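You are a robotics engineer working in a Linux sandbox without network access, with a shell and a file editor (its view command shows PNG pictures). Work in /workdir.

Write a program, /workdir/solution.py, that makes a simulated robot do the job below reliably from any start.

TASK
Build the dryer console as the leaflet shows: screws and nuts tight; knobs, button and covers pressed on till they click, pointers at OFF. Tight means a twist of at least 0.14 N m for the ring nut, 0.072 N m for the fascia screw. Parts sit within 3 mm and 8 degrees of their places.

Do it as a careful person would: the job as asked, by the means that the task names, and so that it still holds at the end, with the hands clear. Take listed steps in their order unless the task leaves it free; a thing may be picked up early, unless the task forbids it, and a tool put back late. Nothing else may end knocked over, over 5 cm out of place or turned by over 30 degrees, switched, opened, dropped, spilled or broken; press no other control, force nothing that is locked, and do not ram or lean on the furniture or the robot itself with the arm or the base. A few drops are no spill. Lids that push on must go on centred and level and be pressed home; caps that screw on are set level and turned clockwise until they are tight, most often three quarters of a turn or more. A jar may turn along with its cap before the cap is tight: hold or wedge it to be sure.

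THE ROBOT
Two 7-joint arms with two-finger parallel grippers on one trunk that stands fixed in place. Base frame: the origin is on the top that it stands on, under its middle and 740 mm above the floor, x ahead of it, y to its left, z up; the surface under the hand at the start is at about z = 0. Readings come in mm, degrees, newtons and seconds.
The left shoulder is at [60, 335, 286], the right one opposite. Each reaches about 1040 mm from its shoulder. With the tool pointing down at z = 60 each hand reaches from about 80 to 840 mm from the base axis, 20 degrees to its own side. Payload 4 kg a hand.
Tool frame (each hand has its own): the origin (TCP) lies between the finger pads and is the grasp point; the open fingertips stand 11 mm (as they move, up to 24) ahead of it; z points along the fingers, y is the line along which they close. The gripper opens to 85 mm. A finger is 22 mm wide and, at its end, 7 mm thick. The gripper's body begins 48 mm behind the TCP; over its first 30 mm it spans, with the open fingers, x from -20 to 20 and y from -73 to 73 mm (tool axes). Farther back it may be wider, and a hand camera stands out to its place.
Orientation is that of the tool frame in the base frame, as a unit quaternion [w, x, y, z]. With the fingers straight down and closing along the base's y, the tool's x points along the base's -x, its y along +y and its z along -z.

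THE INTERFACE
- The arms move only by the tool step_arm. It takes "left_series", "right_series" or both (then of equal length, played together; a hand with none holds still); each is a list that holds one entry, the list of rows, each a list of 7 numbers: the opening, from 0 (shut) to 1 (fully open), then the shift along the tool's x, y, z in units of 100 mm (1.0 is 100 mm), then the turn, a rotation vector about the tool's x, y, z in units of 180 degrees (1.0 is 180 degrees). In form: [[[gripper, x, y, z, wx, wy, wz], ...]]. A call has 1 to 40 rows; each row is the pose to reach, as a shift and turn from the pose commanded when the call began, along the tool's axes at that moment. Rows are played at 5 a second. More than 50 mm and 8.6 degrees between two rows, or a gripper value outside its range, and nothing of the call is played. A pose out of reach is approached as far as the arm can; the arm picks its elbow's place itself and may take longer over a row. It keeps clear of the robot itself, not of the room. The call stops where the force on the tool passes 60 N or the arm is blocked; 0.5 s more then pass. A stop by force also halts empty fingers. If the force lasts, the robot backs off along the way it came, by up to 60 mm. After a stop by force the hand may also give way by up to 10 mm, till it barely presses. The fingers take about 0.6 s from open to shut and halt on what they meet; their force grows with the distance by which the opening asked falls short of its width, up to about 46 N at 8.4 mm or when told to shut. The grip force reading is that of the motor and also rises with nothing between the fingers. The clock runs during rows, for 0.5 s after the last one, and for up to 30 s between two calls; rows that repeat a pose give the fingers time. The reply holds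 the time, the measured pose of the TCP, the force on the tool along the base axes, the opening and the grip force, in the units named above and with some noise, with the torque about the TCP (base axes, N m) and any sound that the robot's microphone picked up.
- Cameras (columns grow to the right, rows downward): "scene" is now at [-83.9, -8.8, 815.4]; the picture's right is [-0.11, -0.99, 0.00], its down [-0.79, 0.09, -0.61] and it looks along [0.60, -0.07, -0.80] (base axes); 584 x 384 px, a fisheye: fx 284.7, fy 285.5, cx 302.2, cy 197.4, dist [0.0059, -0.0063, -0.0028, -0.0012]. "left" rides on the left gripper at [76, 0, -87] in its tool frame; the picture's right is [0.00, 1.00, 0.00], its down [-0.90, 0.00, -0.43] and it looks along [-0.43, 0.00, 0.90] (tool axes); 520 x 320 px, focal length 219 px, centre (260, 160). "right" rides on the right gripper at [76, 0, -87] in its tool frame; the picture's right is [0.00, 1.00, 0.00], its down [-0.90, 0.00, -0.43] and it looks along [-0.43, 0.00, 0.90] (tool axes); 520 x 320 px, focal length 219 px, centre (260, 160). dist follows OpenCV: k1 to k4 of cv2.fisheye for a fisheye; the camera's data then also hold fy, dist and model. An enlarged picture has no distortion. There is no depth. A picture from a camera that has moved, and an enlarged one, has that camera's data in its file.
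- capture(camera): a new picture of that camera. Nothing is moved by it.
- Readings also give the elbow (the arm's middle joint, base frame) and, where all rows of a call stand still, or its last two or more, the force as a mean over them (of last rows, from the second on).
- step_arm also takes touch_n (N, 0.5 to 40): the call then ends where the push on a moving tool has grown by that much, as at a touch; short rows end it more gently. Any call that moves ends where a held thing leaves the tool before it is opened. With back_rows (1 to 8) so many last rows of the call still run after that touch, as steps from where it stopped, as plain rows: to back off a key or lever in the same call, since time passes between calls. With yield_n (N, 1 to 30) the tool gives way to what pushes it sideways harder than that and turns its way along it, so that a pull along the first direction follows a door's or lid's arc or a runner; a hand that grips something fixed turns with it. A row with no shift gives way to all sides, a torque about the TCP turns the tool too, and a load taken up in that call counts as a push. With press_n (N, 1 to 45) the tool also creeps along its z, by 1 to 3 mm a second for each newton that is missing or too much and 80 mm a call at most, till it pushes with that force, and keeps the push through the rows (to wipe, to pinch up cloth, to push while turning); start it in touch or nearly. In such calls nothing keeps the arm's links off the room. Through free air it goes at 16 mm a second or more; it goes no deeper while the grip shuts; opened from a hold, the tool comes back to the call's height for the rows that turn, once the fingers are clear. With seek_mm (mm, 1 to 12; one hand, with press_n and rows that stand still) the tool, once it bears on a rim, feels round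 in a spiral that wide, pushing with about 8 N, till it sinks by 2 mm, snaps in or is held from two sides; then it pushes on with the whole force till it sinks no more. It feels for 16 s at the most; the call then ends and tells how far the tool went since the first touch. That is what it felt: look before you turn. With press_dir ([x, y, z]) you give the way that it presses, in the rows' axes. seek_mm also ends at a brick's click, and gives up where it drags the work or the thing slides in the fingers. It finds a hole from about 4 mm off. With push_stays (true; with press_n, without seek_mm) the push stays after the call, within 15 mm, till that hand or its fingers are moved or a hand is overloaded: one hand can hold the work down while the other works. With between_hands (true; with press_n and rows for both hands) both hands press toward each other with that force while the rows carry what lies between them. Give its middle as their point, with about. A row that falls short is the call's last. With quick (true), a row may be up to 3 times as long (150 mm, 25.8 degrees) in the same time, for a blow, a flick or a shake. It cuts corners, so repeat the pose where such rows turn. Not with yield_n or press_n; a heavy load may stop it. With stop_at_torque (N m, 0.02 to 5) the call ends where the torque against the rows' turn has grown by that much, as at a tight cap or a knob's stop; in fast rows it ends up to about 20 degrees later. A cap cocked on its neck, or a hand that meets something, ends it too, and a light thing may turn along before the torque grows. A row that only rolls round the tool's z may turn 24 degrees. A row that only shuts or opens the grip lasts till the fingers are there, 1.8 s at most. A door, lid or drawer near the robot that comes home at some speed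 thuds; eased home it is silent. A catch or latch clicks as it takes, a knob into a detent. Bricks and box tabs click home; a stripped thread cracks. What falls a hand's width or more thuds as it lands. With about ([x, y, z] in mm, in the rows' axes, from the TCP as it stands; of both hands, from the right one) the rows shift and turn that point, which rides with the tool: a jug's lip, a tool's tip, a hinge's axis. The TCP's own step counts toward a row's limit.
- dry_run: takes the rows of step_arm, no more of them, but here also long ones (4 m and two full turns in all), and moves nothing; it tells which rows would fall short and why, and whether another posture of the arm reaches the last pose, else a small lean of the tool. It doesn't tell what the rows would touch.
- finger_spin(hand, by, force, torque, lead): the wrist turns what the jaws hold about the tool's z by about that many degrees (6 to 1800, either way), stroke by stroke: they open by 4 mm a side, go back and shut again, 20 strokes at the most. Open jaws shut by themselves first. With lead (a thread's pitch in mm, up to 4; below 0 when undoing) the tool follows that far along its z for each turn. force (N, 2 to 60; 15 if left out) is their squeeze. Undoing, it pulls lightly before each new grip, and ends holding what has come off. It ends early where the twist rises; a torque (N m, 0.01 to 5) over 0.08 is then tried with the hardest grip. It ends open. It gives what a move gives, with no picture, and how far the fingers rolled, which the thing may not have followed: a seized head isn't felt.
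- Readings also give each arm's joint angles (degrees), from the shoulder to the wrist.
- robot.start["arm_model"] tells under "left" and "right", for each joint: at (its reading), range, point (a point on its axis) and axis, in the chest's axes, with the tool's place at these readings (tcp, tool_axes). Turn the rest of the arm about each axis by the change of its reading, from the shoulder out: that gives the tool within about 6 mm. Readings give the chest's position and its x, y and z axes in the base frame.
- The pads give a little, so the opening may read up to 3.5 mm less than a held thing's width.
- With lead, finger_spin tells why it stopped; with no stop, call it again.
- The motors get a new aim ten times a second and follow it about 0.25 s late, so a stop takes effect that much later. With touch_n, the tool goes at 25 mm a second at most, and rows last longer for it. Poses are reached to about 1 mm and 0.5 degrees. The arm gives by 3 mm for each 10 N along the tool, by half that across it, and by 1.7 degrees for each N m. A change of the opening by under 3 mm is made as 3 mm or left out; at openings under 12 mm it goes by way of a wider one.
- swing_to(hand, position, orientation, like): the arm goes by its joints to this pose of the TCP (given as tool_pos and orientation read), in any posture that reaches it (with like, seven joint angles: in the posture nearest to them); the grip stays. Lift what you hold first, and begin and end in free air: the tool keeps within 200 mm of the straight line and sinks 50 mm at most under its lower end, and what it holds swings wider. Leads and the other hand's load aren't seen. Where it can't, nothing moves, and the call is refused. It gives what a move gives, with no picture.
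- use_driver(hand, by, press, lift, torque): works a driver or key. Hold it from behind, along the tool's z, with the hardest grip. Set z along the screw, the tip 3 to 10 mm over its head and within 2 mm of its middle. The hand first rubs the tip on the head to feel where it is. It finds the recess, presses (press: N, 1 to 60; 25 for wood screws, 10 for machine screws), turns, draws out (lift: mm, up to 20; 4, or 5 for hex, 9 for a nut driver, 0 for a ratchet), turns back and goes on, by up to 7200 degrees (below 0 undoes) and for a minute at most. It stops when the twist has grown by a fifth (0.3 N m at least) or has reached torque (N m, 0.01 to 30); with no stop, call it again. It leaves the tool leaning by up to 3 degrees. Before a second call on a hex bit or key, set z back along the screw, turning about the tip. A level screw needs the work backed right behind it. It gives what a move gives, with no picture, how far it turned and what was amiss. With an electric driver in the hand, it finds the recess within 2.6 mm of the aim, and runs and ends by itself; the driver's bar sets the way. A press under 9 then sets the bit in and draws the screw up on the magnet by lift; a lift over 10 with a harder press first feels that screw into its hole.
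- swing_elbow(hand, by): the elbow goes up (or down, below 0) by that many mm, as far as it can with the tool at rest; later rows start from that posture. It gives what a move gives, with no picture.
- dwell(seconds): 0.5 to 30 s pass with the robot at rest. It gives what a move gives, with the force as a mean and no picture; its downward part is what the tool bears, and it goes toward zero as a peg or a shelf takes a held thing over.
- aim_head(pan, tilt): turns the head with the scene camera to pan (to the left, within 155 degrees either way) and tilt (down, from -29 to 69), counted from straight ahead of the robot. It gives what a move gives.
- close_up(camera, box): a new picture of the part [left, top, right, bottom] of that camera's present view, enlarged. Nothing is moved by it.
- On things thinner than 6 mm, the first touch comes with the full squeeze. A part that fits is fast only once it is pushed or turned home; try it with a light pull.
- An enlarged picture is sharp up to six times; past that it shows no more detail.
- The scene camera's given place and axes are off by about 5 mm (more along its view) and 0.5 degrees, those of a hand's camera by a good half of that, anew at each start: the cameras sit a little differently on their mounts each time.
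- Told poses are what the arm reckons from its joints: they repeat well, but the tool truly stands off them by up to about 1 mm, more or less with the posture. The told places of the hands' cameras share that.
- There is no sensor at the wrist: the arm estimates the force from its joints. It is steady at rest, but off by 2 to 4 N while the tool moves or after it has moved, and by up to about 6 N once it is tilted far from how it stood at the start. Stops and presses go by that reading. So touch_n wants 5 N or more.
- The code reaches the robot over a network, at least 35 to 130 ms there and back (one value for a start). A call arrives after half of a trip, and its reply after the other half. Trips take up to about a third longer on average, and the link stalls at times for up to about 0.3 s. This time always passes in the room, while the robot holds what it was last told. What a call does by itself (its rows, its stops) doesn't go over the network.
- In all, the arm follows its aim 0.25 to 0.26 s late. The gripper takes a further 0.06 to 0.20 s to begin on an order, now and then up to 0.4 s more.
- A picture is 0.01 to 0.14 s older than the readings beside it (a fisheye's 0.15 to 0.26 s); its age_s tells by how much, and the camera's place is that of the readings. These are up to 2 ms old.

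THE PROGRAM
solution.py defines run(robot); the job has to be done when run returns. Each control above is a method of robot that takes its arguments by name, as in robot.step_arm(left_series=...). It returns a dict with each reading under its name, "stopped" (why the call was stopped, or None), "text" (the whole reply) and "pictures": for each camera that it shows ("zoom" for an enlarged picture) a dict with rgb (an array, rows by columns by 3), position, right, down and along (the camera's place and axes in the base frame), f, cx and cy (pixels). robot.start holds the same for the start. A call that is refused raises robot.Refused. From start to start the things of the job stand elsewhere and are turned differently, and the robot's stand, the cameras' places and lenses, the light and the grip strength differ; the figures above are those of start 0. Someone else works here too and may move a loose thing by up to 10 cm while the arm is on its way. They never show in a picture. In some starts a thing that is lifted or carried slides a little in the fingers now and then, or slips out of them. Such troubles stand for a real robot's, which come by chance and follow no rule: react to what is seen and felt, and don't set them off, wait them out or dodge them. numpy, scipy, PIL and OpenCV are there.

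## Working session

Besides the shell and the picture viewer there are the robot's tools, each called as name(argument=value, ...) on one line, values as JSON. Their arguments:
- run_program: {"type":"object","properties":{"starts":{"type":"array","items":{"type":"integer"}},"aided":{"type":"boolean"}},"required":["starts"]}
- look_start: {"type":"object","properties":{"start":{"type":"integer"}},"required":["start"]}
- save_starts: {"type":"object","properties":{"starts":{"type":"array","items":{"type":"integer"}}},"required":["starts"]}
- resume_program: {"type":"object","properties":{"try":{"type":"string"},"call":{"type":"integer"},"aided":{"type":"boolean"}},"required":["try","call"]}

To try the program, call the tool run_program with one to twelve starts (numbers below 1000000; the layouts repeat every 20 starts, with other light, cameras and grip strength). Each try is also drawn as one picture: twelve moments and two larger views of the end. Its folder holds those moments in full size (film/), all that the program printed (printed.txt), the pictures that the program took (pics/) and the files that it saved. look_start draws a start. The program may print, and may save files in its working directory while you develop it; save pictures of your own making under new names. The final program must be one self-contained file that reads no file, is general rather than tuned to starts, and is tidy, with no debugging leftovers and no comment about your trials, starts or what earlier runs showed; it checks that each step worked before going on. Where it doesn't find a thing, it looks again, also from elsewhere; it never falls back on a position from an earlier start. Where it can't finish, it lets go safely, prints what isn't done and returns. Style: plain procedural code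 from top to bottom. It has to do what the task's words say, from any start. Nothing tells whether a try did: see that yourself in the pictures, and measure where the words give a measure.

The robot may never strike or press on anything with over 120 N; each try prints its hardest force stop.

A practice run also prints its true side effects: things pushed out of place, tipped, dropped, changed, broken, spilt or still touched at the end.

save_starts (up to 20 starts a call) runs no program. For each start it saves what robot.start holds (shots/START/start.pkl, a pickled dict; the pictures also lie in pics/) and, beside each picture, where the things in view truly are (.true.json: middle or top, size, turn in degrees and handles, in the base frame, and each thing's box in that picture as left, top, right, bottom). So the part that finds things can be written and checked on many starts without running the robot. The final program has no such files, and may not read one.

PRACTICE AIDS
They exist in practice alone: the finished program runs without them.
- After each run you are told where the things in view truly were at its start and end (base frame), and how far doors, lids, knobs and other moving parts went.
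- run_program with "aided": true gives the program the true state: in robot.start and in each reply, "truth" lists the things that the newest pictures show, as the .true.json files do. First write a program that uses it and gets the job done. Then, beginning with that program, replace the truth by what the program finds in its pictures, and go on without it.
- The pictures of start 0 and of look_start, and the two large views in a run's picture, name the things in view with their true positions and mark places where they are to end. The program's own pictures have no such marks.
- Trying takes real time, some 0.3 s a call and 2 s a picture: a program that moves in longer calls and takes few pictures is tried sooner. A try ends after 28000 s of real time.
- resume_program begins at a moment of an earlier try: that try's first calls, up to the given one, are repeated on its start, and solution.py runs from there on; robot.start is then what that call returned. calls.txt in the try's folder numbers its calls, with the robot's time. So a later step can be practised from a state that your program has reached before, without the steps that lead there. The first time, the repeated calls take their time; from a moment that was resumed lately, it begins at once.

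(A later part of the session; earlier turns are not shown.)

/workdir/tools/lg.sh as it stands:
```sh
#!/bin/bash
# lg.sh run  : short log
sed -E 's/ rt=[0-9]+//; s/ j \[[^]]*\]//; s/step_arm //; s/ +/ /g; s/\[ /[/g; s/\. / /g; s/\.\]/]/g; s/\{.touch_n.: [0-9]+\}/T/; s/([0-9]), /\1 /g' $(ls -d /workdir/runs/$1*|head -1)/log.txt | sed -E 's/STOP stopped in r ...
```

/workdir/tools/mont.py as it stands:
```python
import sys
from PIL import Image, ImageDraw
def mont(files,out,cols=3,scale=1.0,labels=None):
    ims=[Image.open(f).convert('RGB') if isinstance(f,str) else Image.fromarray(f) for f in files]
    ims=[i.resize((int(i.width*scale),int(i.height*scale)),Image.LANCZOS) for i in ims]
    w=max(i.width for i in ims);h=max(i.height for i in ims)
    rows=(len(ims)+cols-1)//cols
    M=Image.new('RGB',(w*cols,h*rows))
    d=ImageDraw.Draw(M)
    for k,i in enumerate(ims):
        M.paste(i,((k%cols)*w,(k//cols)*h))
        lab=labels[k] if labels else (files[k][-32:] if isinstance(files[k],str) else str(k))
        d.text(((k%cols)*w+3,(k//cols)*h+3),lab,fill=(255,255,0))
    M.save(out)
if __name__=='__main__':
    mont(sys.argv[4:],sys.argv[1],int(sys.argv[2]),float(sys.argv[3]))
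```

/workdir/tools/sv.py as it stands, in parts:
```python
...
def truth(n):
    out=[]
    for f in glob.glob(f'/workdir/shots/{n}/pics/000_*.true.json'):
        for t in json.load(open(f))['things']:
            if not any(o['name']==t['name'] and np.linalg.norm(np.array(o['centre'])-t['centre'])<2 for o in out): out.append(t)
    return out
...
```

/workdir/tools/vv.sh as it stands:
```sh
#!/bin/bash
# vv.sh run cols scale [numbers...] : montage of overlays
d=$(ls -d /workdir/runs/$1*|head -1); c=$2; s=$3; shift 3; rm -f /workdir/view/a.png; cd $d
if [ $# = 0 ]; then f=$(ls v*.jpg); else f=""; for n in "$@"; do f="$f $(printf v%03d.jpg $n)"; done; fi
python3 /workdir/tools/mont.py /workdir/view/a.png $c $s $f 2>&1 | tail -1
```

```bash
cd /workdir && tools/vv.sh 025_start0 3 0.85 38 39 40 41 42 43; tools/lg.sh 025_start0 450 | sed -n '/^186 /,$p' | grep -v SURVEY | sed 's/hand out of reach, approached as far as the arm can/OOR/' | cut -c1-200 | head -42; grep -E "^(154|164|165) " runs/025_start0/log.txt | cut -c1-420
```

```text
186 t=262.7 take<bring l 1 [397.5 144.4 28.3] F [-1.4 2.0 7.7] w 13.7 0.0 
187 t=263.7 take<bring l 1 [397.9 143.4 28.3] F [-1.1 0.2 4.9] w 8.7 45.6 
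188 t=265.6 travel<travel r 6 [470.0 -446.4 240.4] F [2.2 -1.0 -1.7] w 16.5 0.1 
189 t=270.4 travel<line_up l 20 [473.4 -5.7 113.6] F [-2.4 3.4 0.5] w 8.7 46.1 
190 t=272.1 travel<line_up l 6 [494.6 -45.3 88.6] F [-0.4 0.2 2.4] w 8.7 45.7 
 fit v045 fascia screw q=0.52 [494.4 -42.6 66.4 64 -55.1 83 ] d [0.4 -0 -0 0 -0.2 -0 ] 
 fit v045 housing q=0.69 [506.8 -133.6 -0.3 -0 -0.1 99.2] d [-3.9 1.8 -0.2 -0.1 -0.1 0.4] 
192 t=273.9 feel_down<line_up l 1 T [493.4 -51.0 68.5] F [-0.6 0.8 2.4] w 8.7 45.9 
 fit v046 fascia screw q=0.49 [492.9 -48.1 46.1 64.9 -54.6 82.7] d [0.1 -0 -0 0 -0.2 -0 ] 
 fit v046 fascia screw q=0.29 [491.6 -39.9 46.7 54.3 -45.6 87.8] d [9.2 0 -1.2 0 -13 -0 ] W
 fit v046 housing q=0.66 [506.5 -133.1 0.3 0.3 0.3 98.7] d [0.6 -0.7 0.3 0.4 -0 -0.5] 
194 t=274.9 lower<bring l 1 [493.6 -50.1 66.5] F [-1.9 1.0 1.8] w 8.7 46.2 
195 t=275.8 feel_down<lower l 1 T [495.0 -50.5 62.6] F [-1.3 0.9 4.2] w 8.7 45.7 
196 t=276.9 release<bring l 2 [494.8 -51.0 62.6] F [-2.1 1.2 4.6] w 16.5 0.0 
197 t=277.7 release<bring l 1 [495.0 -50.1 104.5] F [-0.3 0.9 0.7] w 16.5 0.0 
 fit v047 housing q=0.67 [506.6 -132.9 0.4 -0 -0.1 98.7] d [0.2 0 0.4 -0.1 -0 0.1] 
 speck v047 [495 -55 42] q=0.36 [495 -49.1 39.7 66.4 -53.8 85 ]
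!! MISHAP it isn't where it was
199 t=278.8 back_off<back_off l 1 [494.5 -49.7 115.3] F [-1.5 -0.4 -0.7] w 16.5 0.1 
200 t=284.4 travel<survey l 19 [474.4 -52.7 218.6] F [0.2 0.9 -0.4] w 85.1 0.0 
201 t=287.0 travel<survey l 17 [463.2 -53.1 271.6] F [-1.6 0.6 1.0] w 85.1 0.2 left OOR:row 10 (row 10: joint 5 7 at its end (1 is at the shoulder); short by 4.0 mm and 6.0 degrees)
202 t=287.8 travel<survey l 7 [463.2 -53.2 271.8] F [-1.8 0.9 0.7] w 85.1 0.1 left OOR:row 1 (row 1: joint 5 7 at its end (1 is at the shoulder); short by 6.0 mm and 7.0 degrees)
!! MISHAP the left hand didn't get there
203 t=288.9 travel<travel l 13 [465.1 -31.1 270.4] F [-0.8 0.6 1.0] w 85.1 0.2 left OOR:row 2 (row 2: joint 5 7 at its end (1 is at the shoulder); short by 19.0 mm and 3.0 degrees)
204 t=289.6 travel<travel l 10 [466.6 -8.5 270.8] F [0.0 0.5 1.0] w 85.1 0.1 left OOR:row 1 (row 1: joint 5 7 at its end (1 is at the shoulder); short by 20.0 mm and 3.0 degrees)
!! MISHAP the left hand didn't get there
205 t=292.1 travel<survey r 6 [520.1 -329.6 310.0] F [-0.4 -1.0 -3.2] w 85.1 0.0 
211 t=297.9 travel<survey r 8 [590.0 -540.1 249.5] F [-0.3 -2.7 1.0] w 85.1 0.0 
217 t=302.1 travel<survey l 9 [466.5 -8.8 270.3] F [-0.1 0.6 0.7] w 85.1 0.1 left OOR:row 2 (row 2: joint 5 7 at its end (1 is at the shoulder); short by 25.0 mm and 7.0 degrees)
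218 t=302.9 travel<survey l 7 [466.4 -8.8 270.3] F [-0.1 0.6 0.8] w 85.1 0.1 left OOR:row 1 (row 1: joint 5 7 at its end (1 is at the shoulder); short by 25.0 mm and 7.0 degrees)
!! MISHAP the left hand didn't get there
219 t=305.1 travel<survey r 8 [520.6 -329.9 310.2] F [0.3 -1.1 2.1] w 85.1 0.1 
225 t=311.2 travel<survey r 8 [589.6 -540.7 250.4] F [0.5 -0.6 -1.4] w 85.1 0.0 
231 t=315.1 travel<survey l 9 [466.6 -8.8 270.2] F [-0.1 0.6 0.9] w 85.1 0.1 left OOR:row 2 (row 2: joint 5 7 at its end (1 is at the shoulder); short by 25.0 mm and 7.0 degrees)
232 t=315.9 travel<survey l 7 [466.6 -8.8 270.2] F [0.2 0.8 0.8] w 85.1 0.0 left OOR:row 1 (row 1: joint 5 7 at its end (1 is at the shoulder); short by 25.0 mm and 7.0 degrees)
!! MISHAP the left hand didn't get there
233 t=318.3 travel<survey r 8 [520.3 -329.9 310.6] F [-0.7 -0.5 -0.1] w 85.1 0.0 
239 t=324.2 travel<survey r 8 [589.6 -540.5 250.0] F [1.0 0.9 -0.6] w 85.1 0.2 
245 t=327.9 travel<survey l 9 [466.6 -8.7 270.2] F [0.0 0.5 0.8] w 85.1 0.1 left OOR:row 2 (row 2: joint 5 7 at its end (1 is at the shoulder); short by 25.0 mm and 7.0 degrees)
246 t=328.6 travel<survey l 7 [466.6 -8.7 270.2] F [0.0 0.6 0.8] w 85.1 0.0 left OOR:row 1 (row 1: joint 5 7 at its end (1 is at the shoulder); short by 25.0 mm and 7.0 degrees)
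!! MISHAP the left hand didn't get there
247 t=331.1 travel<survey r 8 [519.1 -329.2 310.1] F [0.5 -1.7 -0.6] w 85.1 0.1 
154 t=217.6 rt=509 travel<line_up step_arm l 12  [462.7, 90.8, 115.2] F [-0.8, -0.1, 2.1] w 9.2 46.3 j [-25, 60, -46, 145, 14, -51, 49]  left hand out of reach, approached as far as the arm can:row 10 (row 10: joint 4 at its end (1 is at the shoulder); short by 1.0 mm and 8.0 degrees)
164 t=230.5 rt=543 travel<travel step_arm l 22  [463.4, 91.3, 114.4] F [-2.0, 0.4, 2.3] w 16.5 0.0 j [-50, 119, -81, 145, -11, -53, 127]  left hand out of reach, approached as far as the arm can:row 2 (row 2: joint 4 at its end (1 is at the shoulder); short by 1.0 mm and 6.0 degrees)
165 t=231.4 rt=544 travel<travel step_arm l 16  [465.9, 99.0, 117.1] F [-2.0, -0.9, 0.2] w 16.5 0.1 j [-50, 118, -83, 145, -17, -53, 128]  left hand out of reach, approached as far as the arm can:row 1 (row 1: joint 4 at its end (1 is at the shoulder); short by 17.0 mm and 4.0 degrees)
```

View /workdir/view/a.png

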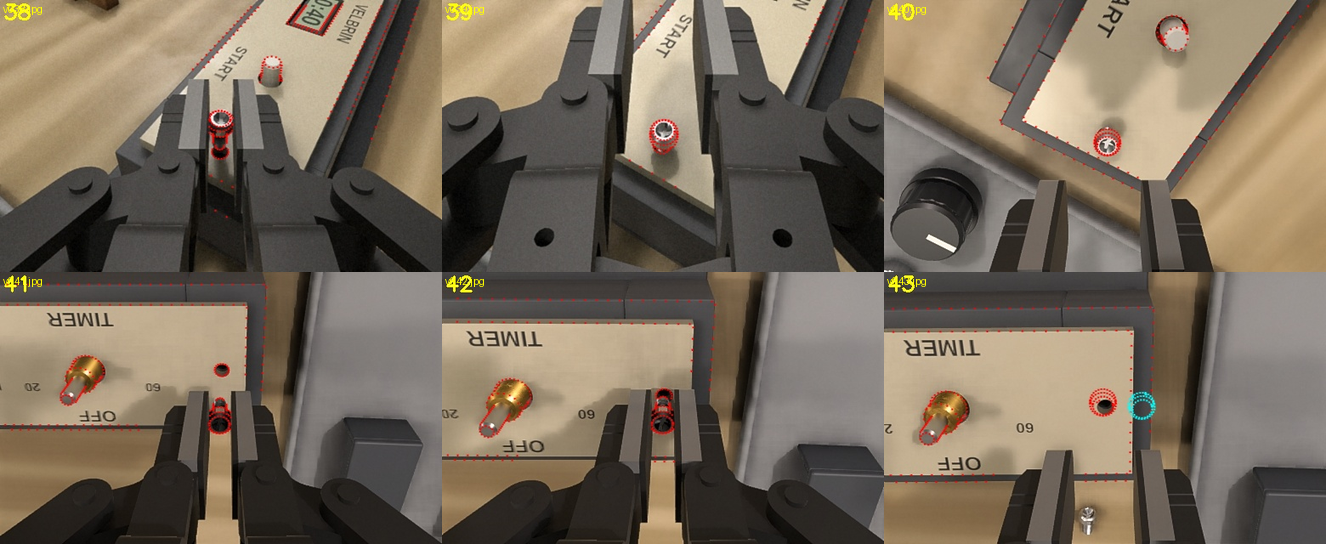

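```bash
cd /workdir && cat > tools/st.sh <<'EOF'
#!/bin/bash
# st.sh run from-pattern to-pattern [width]
/workdir/tools/lg.sh $1 450 | sed -n "/$2/,/$3/p" | grep -v SURVEY | sed -E 's/(left|right) hand out of reach, approached as far as the arm can/OOR/; s/ t=[0-9.]+//; s/\(1 is at the shoulder\)//; s/fascia screw/screw/; s/<(bring|install)//; s/STOP stopped in row [0-9]* \([a-z]* hand\):/STOP/' | cut -c1-${4:-150}
EOF
chmod +x tools/st.sh; tools/st.sh 025_start4 "== step 7" "xxxx" | grep -v "travel<survey" | awk '!/speck/ || /q=0.[5-9]/' | grep -v run_down | head -120
```

```text
== step 7 screw call 154
 plan right w 20.7 hand [469 106 29 300 -0 -0] target [-212 0 28 0 0 130] 0.1s
155 travel<travel l 5 [469.3 505.6 240.1] F [0.1 -0.7 -2.0] w 85.2 0.1 
156 travel<approach r 11 [469.0 104.5 76.1] F [1.3 0.4 0.0] w 20.4 0.2 
 speck v037 [475 96 8] q=0.58 [479.1 88.4 5.7 -35.6 -70 -45.6]
 plan right w 20.7 hand [468 104 29 306 -0 -0] target [-212 0 28 0 0 130] 0.1s
158 take r 1 [468.2 104.5 48.5] F [-0.2 -0.2 -0.1] w 20.4 0.0 
159 feel_down<take r 1 T [467.3 103.5 28.1] F [-0.2 -0.4 5.4] w 20.4 0.1 
160 take r 1 [467.3 103.4 28.1] F [0.6 0.3 3.8] w 20.4 0.1 
161 take r 1 [467.2 103.6 28.2] F [0.7 0.4 3.2] w 8.9 43.8 
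162 travel<line_up r 26 [418.3 -475.4 85.7] F [0.1 2.2 0.9] w 8.9 44.0 
 fit v038 screw q=0.63 [433.6 -467.3 61.7 -0.2 -0.5 -150.2] d [-0.2 0.1 0.1 -0 -0.1 -0.2] 
 fit v038 housing q=0.75 [469.6 -258.1 -0.1 0.3 0.2 80.3] d [0.4 -0.9 -0.1 0.3 -0 0.2] 
164 feel_down<line_up r 1 T [419.5 -475.6 66.7] F [-0.1 3.0 0.7] w 8.9 43.9 
 fit v039 screw q=0.61 [433.8 -467.3 42.5 -2.5 -0.4 -149.6] d [0.1 0 0.1 -0 -1.5 -0.1] 
 fit v039 housing q=0.78 [470.2 -257.8 -0.3 0.2 0.2 80.2] d [0.3 -0 -0.2 0.3 0 -0.2] 
166 lower r 1 [418.1 -475.5 64.1] F [0.6 1.8 0.6] w 8.9 43.9 
167 feel_down<lower r 1 T [419.1 -475.3 55.3] F [-0.5 -0.4 4.8] w 8.9 43.8 
168 release r 2 [419.1 -475.2 55.3] F [0.1 0.8 0.5] w 17.5 0.0 
169 release r 2 [419.0 -475.1 99.0] F [0.0 1.1 -1.5] w 17.5 0.2 
 fit v040 housing q=0.80 [471 -258.6 -0.1 0.1 0.1 79.9] d [-0.6 -0.2 -0.1 0.1 -0 -0.2] 
 fit v040 screw q=0.65 [433.7 -467.3 32.9 -0.1 0.1 -150.1] d [0.2 -0.2 0 -0 0 -0 ] 
 fit v040 screw q=0.65 [433.4 -467.2 33.6 0.2 1.2 -150.1] d [0.4 -0.3 0.7 -0.7 0.5 0 ] W
171 travel<hand_over r 19 [434.0 -467.4 101.6] F [1.0 -0.1 1.9] w 17.5 0.1 
 fit v041 housing q=0.72 [470.5 -258.1 0 -0 -0 80 ] d [0.3 0.2 -0 -0 -0 0.1] 
 fit v041 screw q=0.53 [434.3 -466.9 32.9 0.1 0 -150 ] d [-0.7 0.4 -0.1 -0 0 -0 ] 
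 fit v041 screw q=0.53 [433.6 -466.3 31.1 1.6 0.8 -150 ] d [-0.4 -0.4 -1.9 -0.3 1.2 0 ] W
173 tighten r 1 [434.5 -467.6 76.9] F [1.1 -0.3 1.6] w 17.5 0.0 
174 feel_down<tighten r 1 T [434.1 -466.9 62.1] F [0.7 0.4 2.1] w 17.5 0.1 TOUCH 
175 tighten r 1 [434.2 -466.9 63.2] F [0.9 0.6 0.9] w 17.5 0.2 
184 tighten finger_spin r {'by': 720 'force': 15 'torque': 0.1 'lead': 0.8} [433.5 -466.1 62.4] F [-0.1 1.2 -0.1] w 14.4 0.0 STOP the twist at the wri
185 travel<hand_over r 9 [434.0 -466.9 96.6] F [0.3 1.8 0.9] w 18.5 0.1 
 fit v042 housing q=0.57 [469.7 -257.9 -0 -0 -0 80.2] d [0.1 0.2 -0 -0 -0 0.2] 
 fit v042 screw q=0.69 [433.6 -466.5 27.5 -0 -0 80.2] d [0.3 0.1 -0 -0 -0 -0 ] 
== step 8 screw call 186
 plan right w 20.7 hand [292 -15 26 354 3 24] target [87 0 40 0 -76 0] 8.2s
187 travel<approach r 23 [332.3 -144.2 201.8] F [1.3 -0.7 -0.1] w 21.1 0.0 
188 travel<approach r 11 [292.7 -15.6 71.2] F [-0.1 1.9 -0.3] w 21.1 0.0 
!! MISHAP it isn't where it was
190 back_off<back_off r 1 [292.4 -16.0 115.0] F [2.1 2.3 -1.0] w 21.1 0.1 
191 travel<travel r 22 [434.5 -335.0 230.5] F [-0.6 1.8 -0.7] w 21.1 0.0 
192 travel<travel r 6 [469.6 -414.4 239.8] F [1.6 0.8 -0.5] w 21.1 0.1 
 speck v047 [290 -15 4] q=0.70 [293.6 -15.5 1.7 -4 -75.9 -5.1]
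 plan right w 20.7 hand [292 -15 26 354 3 24] target [87 0 40 0 -76 0] 7.9s
203 travel<travel l 12 [470.8 400.7 238.4] F [-0.5 -0.4 -0.9] w 85.2 0.1 
204 travel<approach r 21 [326.6 -94.7 209.0] F [1.7 0.1 0.1] w 21.1 0.0 
205 travel<approach r 8 [292.5 -16.0 70.5] F [1.2 1.5 -0.6] w 21.1 0.0 
!! MISHAP it isn't where it was
207 back_off<back_off r 1 [292.5 -16.3 115.4] F [0.8 1.5 -1.2] w 21.1 0.1 
208 travel<travel r 22 [436.5 -334.9 231.0] F [0.0 1.1 -0.4] w 21.1 0.1 
209 travel<travel r 6 [470.2 -414.5 240.6] F [0.2 2.9 -0.5] w 21.1 0.0 
 speck v050 [288 -14 4] q=0.70 [293.4 -16 1.7 0 -76 0 ]
 plan right w 20.7 hand [294 -16 26 360 0 12] target [87 0 40 0 -76 0] 4.3s
218 travel<travel l 12 [470.7 400.7 242.0] F [0.8 -0.8 -1.2] w 85.2 0.0 
219 travel<approach r 19 [338.0 -114.8 209.8] F [0.4 0.7 0.0] w 21.1 0.0 
220 travel<approach r 9 [292.6 -15.8 71.5] F [0.4 0.2 1.0] w 21.1 0.2 
 speck v051 [285 -16 4] q=0.70 [293.7 -15.6 1.7 -4 -75.9 -5.1]
 plan right w 20.7 hand [292 -15 26 354 3 24] target [87 0 40 0 -76 0] 7.8s
222 take r 3 [292.2 -16.0 45.4] F [1.2 1.8 0.7] w 21.1 0.1 
223 feel_down<take r 1 T [291.4 -15.8 28.8] F [1.8 1.5 0.2] w 21.1 0.0 TOUCH 
224 take r 1 [291.8 -15.7 30.3] F [1.5 1.6 0.0] w 21.1 0.0 
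225 take r 1 [292.1 -15.6 30.8] F [1.7 1.2 1.8] w 0.0 33.7 
226 take r 1 [291.9 -15.7 29.6] F [1.2 1.1 0.4] w 20.9 0.1 
!! MISHAP the fingers didn't close on it
227 back_off<back_off r 2 [292.0 -15.7 116.0] F [-0.1 1.7 -0.9] w 20.9 0.0 
 plan right w 20.7 hand [292 -15 26 354 3 24] target [87 0 40 0 -76 0] 8.0s
228 travel<approach r 1 [291.4 -15.1 70.1] F [2.0 0.5 -0.3] w 20.9 0.1 
!! MISHAP it isn't where it was
230 back_off<back_off r 1 [291.5 -15.5 116.3] F [0.7 1.2 -0.9] w 20.9 0.1 
231 travel<travel r 22 [435.8 -334.8 230.0] F [-0.1 2.0 -1.8] w 20.9 0.0 
232 travel<travel r 6 [470.4 -414.6 240.3] F [0.1 2.3 0.6] w 20.9 0.1 
 speck v056 [291 -12 4] q=0.70 [294.6 -13.9 1.7 -11.9 -75.3 -15.3]
 plan right w 14.7 hand [267 -5 26 162 -7 -23] target [87 0 40 0 -76 0] 7.6s
243 travel<travel l 12 [472.8 400.2 238.9] F [0.4 -0.3 -1.9] w 85.2 0.0 
244 travel<approach r 15 [267.4 -4.3 70.9] F [-0.4 -0.6 0.1] w 14.9 0.1 
 speck v057 [287 -11 4] q=0.69 [294.3 -13.9 1.7 -11.9 -75.3 -15.3]
 plan right w 14.7 hand [267 -5 26 162 -7 -23] target [87 0 40 0 -76 0] 7.8s
246 take r 1 [266.9 -5.8 45.2] F [-0.3 -0.1 0.4] w 14.9 0.0 
247 feel_down<take r 1 T [268.0 -5.2 26.8] F [-0.6 0.4 2.0] w 14.9 0.1 TOUCH 
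248 take r 1 [267.7 -4.0 27.6] F [-0.8 0.1 -0.2] w 14.9 0.1 
249 take r 1 [267.7 -4.5 27.4] F [-0.8 0.6 -0.4] w 0.0 35.2 
250 take r 1 [267.7 -4.5 27.3] F [-0.7 0.6 -0.4] w 14.9 0.0 
!! MISHAP the fingers didn't close on it
251 back_off<back_off r 2 [266.9 -4.2 115.5] F [0.1 0.4 0.4] w 14.9 0.0 
 plan right w 14.7 hand [267 -5 26 162 -7 -23] target [87 0 40 0 -76 0] 7.8s
252 travel<approach r 1 [267.2 -4.6 71.1] F [0.3 -0.1 1.8] w 14.9 0.1 
!! MISHAP it isn't where it was
254 back_off<back_off r 1 [267.2 -4.9 115.2] F [-0.8 0.4 -0.4] w 14.9 0.1 
255 travel<travel r 18 [469.4 -411.6 240.1] F [1.8 1.0 1.1] w 14.9 0.0 
 speck v061 [314 -12 4] q=0.70 [322.6 -14 1.7 -8 -75.7 -10.2]
 plan right w 20.7 hand [309 -11 26 348 2 12] target [87 0 40 0 -76 0] 3.1s
265 travel<travel l 12 [470.1 400.9 238.0] F [0.7 -1.1 -1.3] w 85.2 0.0 
266 travel<approach r 20 [335.2 -80.4 137.8] F [0.7 -0.4 -0.2] w 20.9 0.0 
267 travel<approach r 5 [308.5 -11.5 71.1] F [0.5 1.9 1.1] w 20.9 0.0 
 speck v062 [315 -12 4] q=0.51 [323 -13.7 1.7 -4 -75.9 -5.1]
 plan right w 20.7 hand [319 -13 25 174 -0 -0] target [87 0 40 0 -76 0] 0.4s
269 travel<approach r 20 [317.1 -13.0 115.7] F [0.2 0.9 0.2] w 20.9 0.1 
270 travel<approach r 6 [318.8 -13.1 70.1] F [-0.4 0.3 0.9] w 20.9 0.1 
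 speck v063 [315 -13 4] q=0.60 [322.4 -13.4 1.7 -4 -75.9 -5.1]
 plan right w 20.7 hand [318 -13 25 174 -0 -0] target [87 0 40 0 -76 0] 0.5s
272 take r 1 [317.6 -13.4 44.5] F [0.3 0.4 1.5] w 20.9 0.0 
273 feel_down<take r 1 T [318.1 -13.1 24.2] F [-0.1 0.3 2.5] w 20.9 0.3 TOUCH 
274 take r 1 [318.0 -11.9 25.1] F [-0.3 0.3 0.5] w 20.9 0.1 
275 take r 1 [318.1 -12.4 25.0] F [-0.3 0.5 0.6] w 8.9 43.6 
276 travel<line_up r 15 [483.6 -176.8 89.6] F [-0.6 1.9 0.6] w 8.9 44.0 
 fit v064 screw q=0.54 [483.8 -173 66.2 52.9 -62.5 66.9] d [-0.3 -0 0 0 0.6 -0 ] 
 fit v064 housing q=0.67 [469.7 -258.5 -0.1 -0.2 -0.1 80.5] d [-0.7 0.3 -0.1 -0.2 -0 0.3] 
278 feel_down<line_up r 1 T [483.3 -176.6 68.2] F [-0.4 0.9 0.8] w 8.9 43.6 
 fit v065 screw q=0.47 [484.1 -172.5 44.8 52.6 -62.6 67.8] d [0.1 -0 0.2 0 0.1 -0 ] 
 fit v065 screw q=0.29 [485.1 -166 47.4 46.1 -54.9 70.8] d [7.3 -0.1 -3 0 -9.4 0 ] W
 fit v065 housing q=0.64 [470 -258.3 -0.2 -0.2 -0.2 80.5] d [0.2 -0 -0.2 -0.3 -0 0 ] 
280 lower r 1 [483.4 -176.5 67.1] F [-0.1 0.5 0.4] w 8.9 43.8 
281 feel_down<lower r 1 T [483.1 -176.5 62.8] F [0.0 1.4 1.0] w 8.9 43.4 TOUCH 
282 release r 2 [483.2 -176.4 62.7] F [0.3 1.6 0.3] w 16.8 0.0 
283 release r 2 [483.2 -176.2 108.4] F [0.3 1.4 -1.0] w 16.8 0.0 
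 fit v066 housing q=0.66 [469.8 -258.2 0.1 -0.3 -0.3 80.3] d [0.1 0.2 0.1 -0.4 0 -0.2] 
!! MISHAP it isn't where it was
285 back_off<back_off r 1 [483.8 -176.4 114.7] F [-0.6 1.1 -0.4] w 16.8 0.0 
 speck v072 [538 83 4] q=0.51 [542.5 86.2 5.7 -11.9 -75.3 -15.3]
 speck v086 [562 156 4] q=0.51 [565.8 155.9 5.7 0 -76 0 ]
```

```bash
cd /workdir && python3 tools/mont.py view/a.png 4 0.66 runs/025_start4/v0{43,47,51,52,57,58,62,63,65,66}.jpg runs/025_start0/v04{6,7}.jpg; grep -E "speck v0(43|48|52|58|66)" runs/025_start4/log.txt
```

```text
   speck v043 [285. -15.   4.] q=0.28 [293.9 -15.6   1.7  -4.  -75.9  -5.1]
   speck v048 [285. -15.   4.] q=0.28 [294.2 -15.4   1.7  -4.  -75.9  -5.1]
   speck v052 [286. -15.   4.] q=0.28 [294.5 -13.1   1.7 -15.9 -74.8 -20.4]
   speck v058 [287. -11.   4.] q=-0.29 [279.4 -10.9   1.7 -51.2 -63.2 -65.5]
   speck v066 [ 483. -181.   42.] q=0.20 [ 483.3 -172.3   39.7   55.   -61.1   70.5]
```

View /workdir/view/a.png

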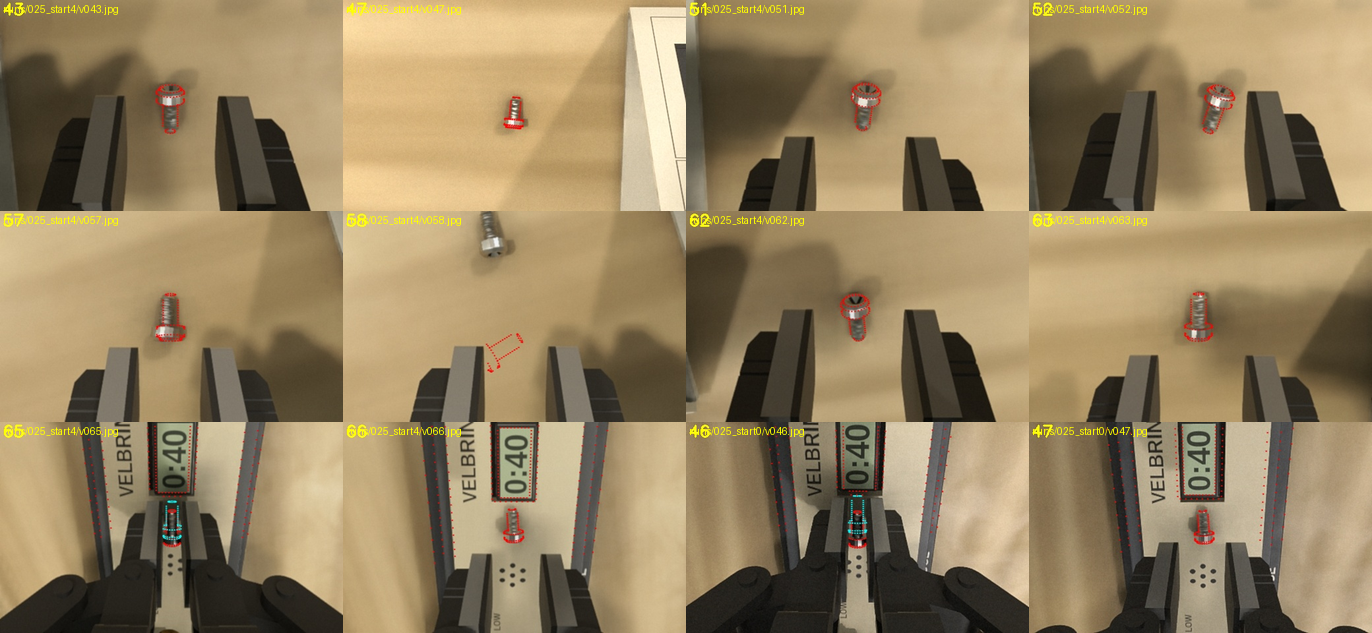

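```bash
cd /workdir && tools/st.sh 025_start6 "== step 7" "xxxx" 190 | grep -v "travel<survey" | awk '!/speck/ || /q=0.[5-9]/' | grep -v run_down | grep -v "^ fit" | grep -v back_off | head -64; grep -h "STOP" runs/025_start6/log.txt | grep -v "changed by as much" | cut -c1-330
```

```text
== step 7 screw call 152
 plan right w 20.7 hand [413 -30 25 276 -0 -0] target [-212 0 28 0 0 160] 0.1s
153 travel<approach r 8 [412.6 -29.5 69.8] F [0.4 -0.5 0.6] w 20.4 0.0 
 speck v036 [414 -41 4] q=0.81 [415.7 -50.3 1.7 -55 -61.1 -70.5]
 plan right w 20.7 hand [414 -31 25 276 -0 -0] target [-212 0 28 0 0 160] 0.1s
155 take r 1 [414.1 -30.9 44.4] F [-0.3 0.0 -0.1] w 20.4 0.0 
156 feel_down<take r 1 T [413.7 -31.3 24.3] F [0.4 -0.8 5.8] w 20.4 0.0 
157 take r 1 [413.7 -31.3 24.3] F [0.6 -0.4 4.1] w 20.4 0.1 
158 take r 1 [414.5 -31.1 24.2] F [2.0 -0.5 3.9] w 8.9 41.7 
159 travel<line_up r 25 [506.3 -483.1 84.6] F [1.6 -0.2 1.4] w 8.9 41.7 
161 feel_down<line_up r 1 T [506.2 -482.5 65.3] F [2.3 0.8 1.7] w 8.9 41.7 
163 lower r 1 [506.4 -482.2 63.6] F [1.6 0.9 2.1] w 8.9 41.9 
164 feel_down<lower r 1 T [506.5 -482.6 55.9] F [1.5 -0.4 7.7] w 8.9 41.7 
165 release r 2 [506.5 -482.6 55.9] F [2.4 0.3 2.2] w 17.8 0.0 
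166 release r 2 [507.2 -481.9 98.4] F [0.9 0.2 2.1] w 17.8 0.0 
168 travel<hand_over r 24 [510.6 -466.0 102.5] F [0.5 0.0 0.1] w 17.8 0.0 
170 tighten r 1 [512.8 -468.1 76.8] F [-0.1 -0.5 0.6] w 17.8 0.1 
171 feel_down<tighten r 1 T [512.3 -466.1 62.1] F [-0.5 -1.1 0.9] w 17.8 0.0 TOUCH 
172 tighten r 1 [512.4 -466.1 63.1] F [-0.3 -1.9 0.1] w 17.8 0.0 
181 tighten finger_spin r {'by': 720 'force': 15 'torque': 0.1 'lead': 0.8} [511.6 -466.2 62.7] F [-0.8 -1.3 0.2] w 14.4 0.1 STOP the twist at the wrist rose to the torque asked for fingers 
182 travel<hand_over r 10 [511.4 -466.3 97.5] F [-0.5 -1.5 1.1] w 18.5 0.1 
== step 8 screw call 183
 plan right w 20.7 hand [272 -21 26 228 -9 8] target [87 0 40 0 -76 0] 5.6s
184 travel<approach r 18 [271.9 -21.6 72.5] F [0.2 -1.3 -1.3] w 21.5 0.0 
 speck v042 [266 -27 4] q=0.77 [272 -23.4 1.7 27.8 -72.4 35.6]
 plan right w 20.7 hand [273 -23 26 222 -8 9] target [87 0 40 0 -76 0] 5.6s
186 take r 1 [272.2 -23.3 44.8] F [0.5 -2.0 0.0] w 21.5 0.1 
187 feel_down<take r 1 T [273.7 -23.1 25.9] F [0.7 -1.9 1.2] w 21.5 0.0 TOUCH 
188 take r 1 [273.4 -22.8 27.1] F [0.6 -1.9 0.1] w 21.5 0.0 
189 take r 1 [274.0 -22.4 30.1] F [1.5 -1.4 7.3] w 0.0 33.6 
190 take r 1 [274.1 -22.4 30.7] F [0.8 -0.6 1.2] w 20.7 0.1 
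!! MISHAP the fingers didn't close on it
 plan right w 20.7 hand [273 -23 26 222 -8 9] target [87 0 40 0 -76 0] 5.8s
192 travel<approach r 1 [272.2 -23.5 70.8] F [-0.1 -0.4 -0.7] w 20.7 0.0 
 speck v043 [266 -29 4] q=0.78 [271.3 -17.9 1.7 15.9 -74.8 20.4]
 plan right w 20.7 hand [272 -18 26 384 -5 11] target [87 0 40 0 -76 0] 2.9s
194 travel<approach r 19 [271.8 -18.2 115.6] F [-0.3 -0.4 -0.3] w 20.7 0.0 
195 travel<approach r 4 [270.9 -18.1 70.1] F [-1.3 -1.8 -1.1] w 20.7 0.0 
 speck v044 [264 -21 4] q=0.77 [270.4 -18 1.7 15.9 -74.8 20.4]
 plan right w 20.7 hand [271 -18 26 384 -5 11] target [87 0 40 0 -76 0] 3.2s
197 take r 1 [270.4 -17.7 45.9] F [-0.8 -1.0 -0.8] w 20.7 0.0 
198 feel_down<take r 1 T [271.6 -17.7 26.0] F [-0.4 -1.0 1.4] w 20.7 0.1 TOUCH 
199 take r 1 [271.6 -17.8 26.8] F [-0.3 -0.8 0.5] w 20.7 0.2 
200 take r 1 [272.4 -17.2 30.1] F [0.6 -1.4 8.0] w 0.0 32.0 
201 take r 1 [272.3 -17.3 30.2] F [-0.4 -1.4 0.6] w 20.7 0.1 
!! MISHAP the fingers didn't close on it
 plan right w 20.7 hand [271 -18 26 384 -5 11] target [87 0 40 0 -76 0] 3.0s
203 travel<approach r 1 [270.9 -18.8 70.4] F [0.3 -1.2 -0.7] w 20.7 0.1 
 speck v045 [263 -21 4] q=0.71 [270.4 -18.9 1.7 11.9 -75.3 15.3]
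 plan right w 20.7 hand [271 -19 26 198 -4 11] target [87 0 40 0 -76 0] 5.5s
205 travel<approach r 19 [270.6 -18.1 115.6] F [1.1 -1.4 -0.5] w 20.7 0.1 
206 travel<approach r 7 [271.3 -19.7 71.5] F [0.1 -1.2 -0.5] w 20.7 0.0 
 speck v046 [263 -21 4] q=0.74 [270.4 -19.3 1.7 11.9 -75.3 15.3]
 plan right w 20.7 hand [271 -19 26 198 -4 11] target [87 0 40 0 -76 0] 5.2s
208 take r 1 [270.9 -19.3 44.8] F [-1.2 -0.5 0.0] w 20.7 0.0 
209 feel_down<take r 1 T [271.1 -18.6 25.9] F [0.7 -1.0 0.4] w 20.7 0.1 TOUCH 
210 take r 1 [271.1 -18.8 26.8] F [0.7 -1.1 -0.1] w 20.7 0.0 
211 take r 1 [272.1 -17.7 30.1] F [1.2 -1.3 8.1] w 0.0 32.1 
212 take r 1 [272.1 -17.7 30.3] F [1.0 -1.0 0.0] w 20.7 0.0 
!! MISHAP the fingers didn't close on it
 plan right w 20.7 hand [271 -19 26 198 -4 11] target [87 0 40 0 -76 0] 5.5s
214 travel<approach r 1 [271.0 -19.0 70.8] F [-0.1 -1.5 0.0] w 20.7 0.1 
 speck v047 [263 -22 4] q=0.72 [270.1 -20 1.7 19.9 -74.1 25.4]
 plan right w 20.7 hand [271 -20 26 210 -6 10] target [87 0 40 0 -76 0] 5.4s
181 t=323.8 rt=853 tighten<install finger_spin r  {'by': 720, 'force': 15, 'torque': 0.1, 'lead': 0.8} [511.6, -466.2, 62.7] F [-0.8, -1.3, 0.2] w 14.4 0.1 j [-14, 39, 4, 100, -4, 40, -51] STOP the twist at the wrist rose to the torque asked for fingers rolled:281.0 strokes:4
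219 t=420.8 rt=1039 take<bring step_arm r 1  [271.3, -18.3, 30.3] F [0.8, -0.6, 5.2] w 0.0 33.7 j [36, 44, -24, 108, 17, 43, -39] STOP stopped in row 1 (right hand): the force on the tool passed its limit at 60 N (the readings are from after the stop); the commanded pose is now the me stops so far:1, the hardest at 60 N
268 t=564.2 rt=1293 take<bring step_arm r 1  [269.7, -22.5, 29.5] F [0.5, -2.5, 4.4] w 0.0 33.5 j [30, 45, -31, 109, 23, 43, 130] STOP stopped in row 1 (right hand): the force on the tool passed its limit at 60 N (the readings are from after the stop); the commanded pose is now the me stops so far:2, the hardest at 60 N
```

```bash
cd /workdir && tools/st.sh 025_start3 "== step 16" "xxxx" 170 | head -24; grep -B12 "lined up" runs/025_start1/log.txt | cut -c1-150 | grep -v SURVEY
```

```text
== step 16 end cover call 566
 plan right w 48.0 hand [431 -95 47 268 9 -3] target [-212 0 26 0 0 0] 0.2s
567 travel<approach r 15 [431.1 -94.5 91.2] F [-1.2 -0.4 2.9] w 47.7 0.0 
 fit v138 housing q=0.66 [452.2 -296.6 0.4 -0.1 -0.1 87.5] d [0.3 0.4 0.3 -0.1 0 -0.1] 
 fit v138 end cover q=0.58 [433.7 -100.4 10.4 -4.3 -14.4 176.2] d [-1.7 -1.9 -0 0 -0.1 -1.2] 
 fit v138 end cover q=0.60 [433 -94.4 10.4 0.1 -16.9 176.1] d [-0.7 -7.9 0 -1.5 -3 -0.9] W
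 plan right w 48.0 hand [432 -102 48 87 -3 -2] target [-212 0 26 0 0 180] 0.3s
569 travel<approach r 20 [431.5 -100.9 114.4] F [-0.9 0.7 -0.2] w 47.7 0.2 
570 travel<approach r 7 [432.3 -101.7 93.1] F [-0.7 -0.7 1.4] w 47.7 0.0 
 fit v139 housing q=0.68 [451.8 -296.6 0 0.3 0.1 87.3] d [0.1 -0.2 0.5 0.2 -0.1 -0.2] 
 fit v139 end cover q=0.57 [433.8 -103.3 10.5 -3.8 -14.6 176.1] d [-0.1 2.9 -0.1 0 0 0.1] 
 fit v139 end cover q=0.51 [442.4 -107 7.8 -6 -13.3 174.4] d [-8.9 6.1 -2.8 0.7 1.4 -1.8] W
 plan right w 48.0 hand [433 -100 49 86 -15 -1] target [-212 0 26 0 0 180] 1.1s
572 take r 2 [433.0 -100.3 63.5] F [0.5 -1.0 -1.2] w 47.7 0.1 
573 feel_down<take r 1 T [433.3 -99.7 60.3] F [-0.1 -0.8 -0.7] w 47.4 0.0 TOUCH 
!! MISHAP the fingers came down on something
574 back_off<back_off r 2 [432.7 -99.5 114.9] F [0.5 -0.7 -2.6] w 47.7 0.1 
 plan right w 48.0 hand [433 -100 49 86 -15 -1] target [-212 0 26 0 0 180] 1.0s
575 travel<approach r 1 [432.6 -100.6 92.7] F [-0.3 0.0 -0.6] w 47.7 0.0 
 fit v140 housing q=0.68 [452.1 -296.9 0.4 -0.1 -0.1 87.4] d [-0.4 0 0.5 -0.1 -0 0.1] 
 fit v140 end cover q=0.60 [434.1 -104.5 10.5 -4.3 -14.5 176.2] d [-0.4 0.9 -0 -0 0 0 ] 
 fit v140 end cover q=0.54 [426.2 -100.1 6.6 -3 -15.2 175.9] d [7.7 -3 -3.9 -0.5 -0.9 -0.2] W
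 plan right w 48.0 hand [433 -101 48 86 -15 -2] target [-212 0 26 0 0 180] 1.1s
577 take r 1 [433.0 -100.7 63.7] F [-0.3 0.0 -0.8] w 47.7 0.0 
409 t=1001.0 rt=3844 travel<survey step_arm l 11  [458.7, -86.1, 310.8] F [-0.4, 0.0, -0.8] w 31.2 43.9 j [66, 34, 31, 63, -11, 80, -39]  hardest pres
415 t=1005.0 rt=3856 travel<line_up step_arm l 11  [499.5, -87.2, 99.5] F [0.8, -0.4, 1.0] w 31.2 43.2 j [48, 51, 11, 67, -9, 63, 23]  hardest press o
   fit v092 control knob q=0.75 [498.7 -86.3  63.6  -0.   -0.4  89.3] d [ 0.   0.  -0.   0.1 -0.1  0. ] 
   fit v092 housing q=0.00 [ 498.7 -161.6   -0.5   -0.4   -0.4   89.4] d [ 0.  -0.1 -0.5 -0.5  0.   0.2] 
   fit v092 housing q=0.00 [ 498.7 -161.6   -0.5   -0.4   -0.4   89.4] d [ 0.  -0.1 -0.5 -0.5  0.   0.2] W
417 t=1008.4 rt=3864 travel<survey step_arm l 11  [458.7, -85.2, 309.7] F [0.1, 0.4, 0.3] w 31.2 43.9 j [66, 34, 31, 63, -11, 80, -39]  hardest press 
423 t=1012.5 rt=3875 travel<bring step_arm l 11  [620.9, 169.2, 79.2] F [-0.6, -0.1, 0.1] w 31.2 44.0 j [22, 49, 11, 74, -10, 57, 53]  hardest press o
424 t=1015.2 rt=3882 feel_down<bring step_arm l 2 {'touch_n': 7} [620.4, 167.9, 39.1] F [-0.2, 1.3, 2.1] w 31.2 43.8 j [22, 53, 11, 76, -11, 53, 54] S
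425 t=1016.4 rt=3885 release<bring step_arm l 2  [620.4, 167.9, 38.9] F [0.1, 1.0, 1.6] w 39.3 0.0 j [22, 53, 11, 76, -11, 53, 54]  hardest press of b
426 t=1017.5 rt=3886 release<bring step_arm l 2  [619.8, 168.1, 84.0] F [0.9, -0.2, 0.4] w 39.3 0.0 j [22, 49, 12, 74, -10, 58, 53]  hardest press of 
!! MISHAP it can't be lined up
```

```bash
cd /workdir && python3 tools/mont.py view/a.png 3 0.8 runs/025_start3/v13{8,9}.jpg runs/025_start3/v140.jpg runs/025_start1/v092.jpg runs/025_start6/v04{2,4}.jpg; grep -h "hardest press" runs/025_start1/log.txt | tail -1 | cut -c150-400; grep SURVEY runs/025_start3/log.txt | sed -n '4p;$p' | cut -c1-900; python3 - <<'EOF'
import sys; sys.path.insert(0,'/workdir/tools')
from sv import *
for n in range(20):
    print(n,[(np.round(t['centre']).astype(int).tolist()) for t in truth(n) if t['name']=='end cover'],[(np.round(t['centre']).astype(int).tolist()) for t in truth(n) if t['name']=='fascia screw'])
EOF
```

```text
s of base, trunk or arm so far:41 N
   SURVEY p04 {'housing': [455.0, -300.0, 88.0], 'switch ': [531.0, -656.0, 89.0], 'leaflet': [360.0, -97.0, 84.0], 'knob tr': [557.0, 59.0, 96.0]} [('heat swit', 512, -700, 0.54), ('end cover', 306, -253, 0.62), ('end cover', 423, -698, 0.7), ('timer swi', 584, -702, 0.59), ('signal sw', 655, -702, 0.65), ('buzzer', 657, -620, 0.7), ('time disp', 585, -617, 0.68), ('start swi', 512, -617, 0.7), ('fascia', 590, -308, 0.75), ('end cover', 754, -550, 0.62), ('end cover', 441, -601, 0.79), ('end cover', 432, -103, 0.69), ('fascia sc', 426, 70, 0.66), ('fascia sc', 258, -57, 0.68), ('buzzer', 583, 117, 0.51), ('ring nut', 682, 69, 0.75), ('ring nut', 550, 55, 0.76), ('ring nut', 616, 61, 0.79), ('start but', 457, 46, 0.66), ('control k', 623, 5, 0.58), ('control k', 557, -3, 0.59), ('control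 k', 688, 12, 0.66), ('post', 423, 35, 0.62)]
   SURVEY p12 {'housing': [458.0, -298.0, 88.0], 'switch ': [531.0, -656.0, 89.0], 'leaflet': [360.0, -97.0, 84.0], 'knob tr': [557.0, 59.0, 96.0]} [('end cover', 306, -253, 0.62), ('end cover', 754, -550, 0.62), ('end cover', 432, -103, 0.69), ('buzzer', 583, 117, 0.51), ('ring nut', 682, 69, 0.65), ('ring nut', 617, 62, 0.7), ('control k', 623, 8, 0.67), ('control k', 689, 15, 0.72), ('end cover', 423, -697, 0.7), ('end cover', 441, -601, 0.78), ('end cover', 465, -76, 0.58), ('ring nut', 551, 55, 0.81), ('start but', 457, 45, 0.71), ('control k', 557, -2, 0.6), ('post', 429, -13, 0.71), ('post', 424, 37, 0.55), ('fascia sc', 426, 70, 0.59)]
0 [] [[304, 197, 4]]
1 [[435, -561, 15]] [[322, 61, 4]]
2 [[428, -628, 15]] []
3 [] [[424, 76, 8]]
4 [[432, -648, 15]] [[475, 95, 8]]
5 [] [[477, 83, 8]]
6 [] [[415, -43, 4]]
7 [[438, -518, 15]] []
8 [] [[383, 98, 4]]
9 [] [[259, -34, 4]]
10 [[478, -507, 15]] []
11 [[437, -553, 15]] []
12 [[496, -608, 15]] []
13 [[487, -653, 15]] []
14 [[490, -669, 15]] []
15 [] [[474, 181, 8]]
16 [[404, -547, 15], [408, -463, 15]] [[291, 87, 4]]
17 [] [[361, 202, 4]]
18 [] [[383, 84, 4]]
19 [] [[444, 245, 8]]
```

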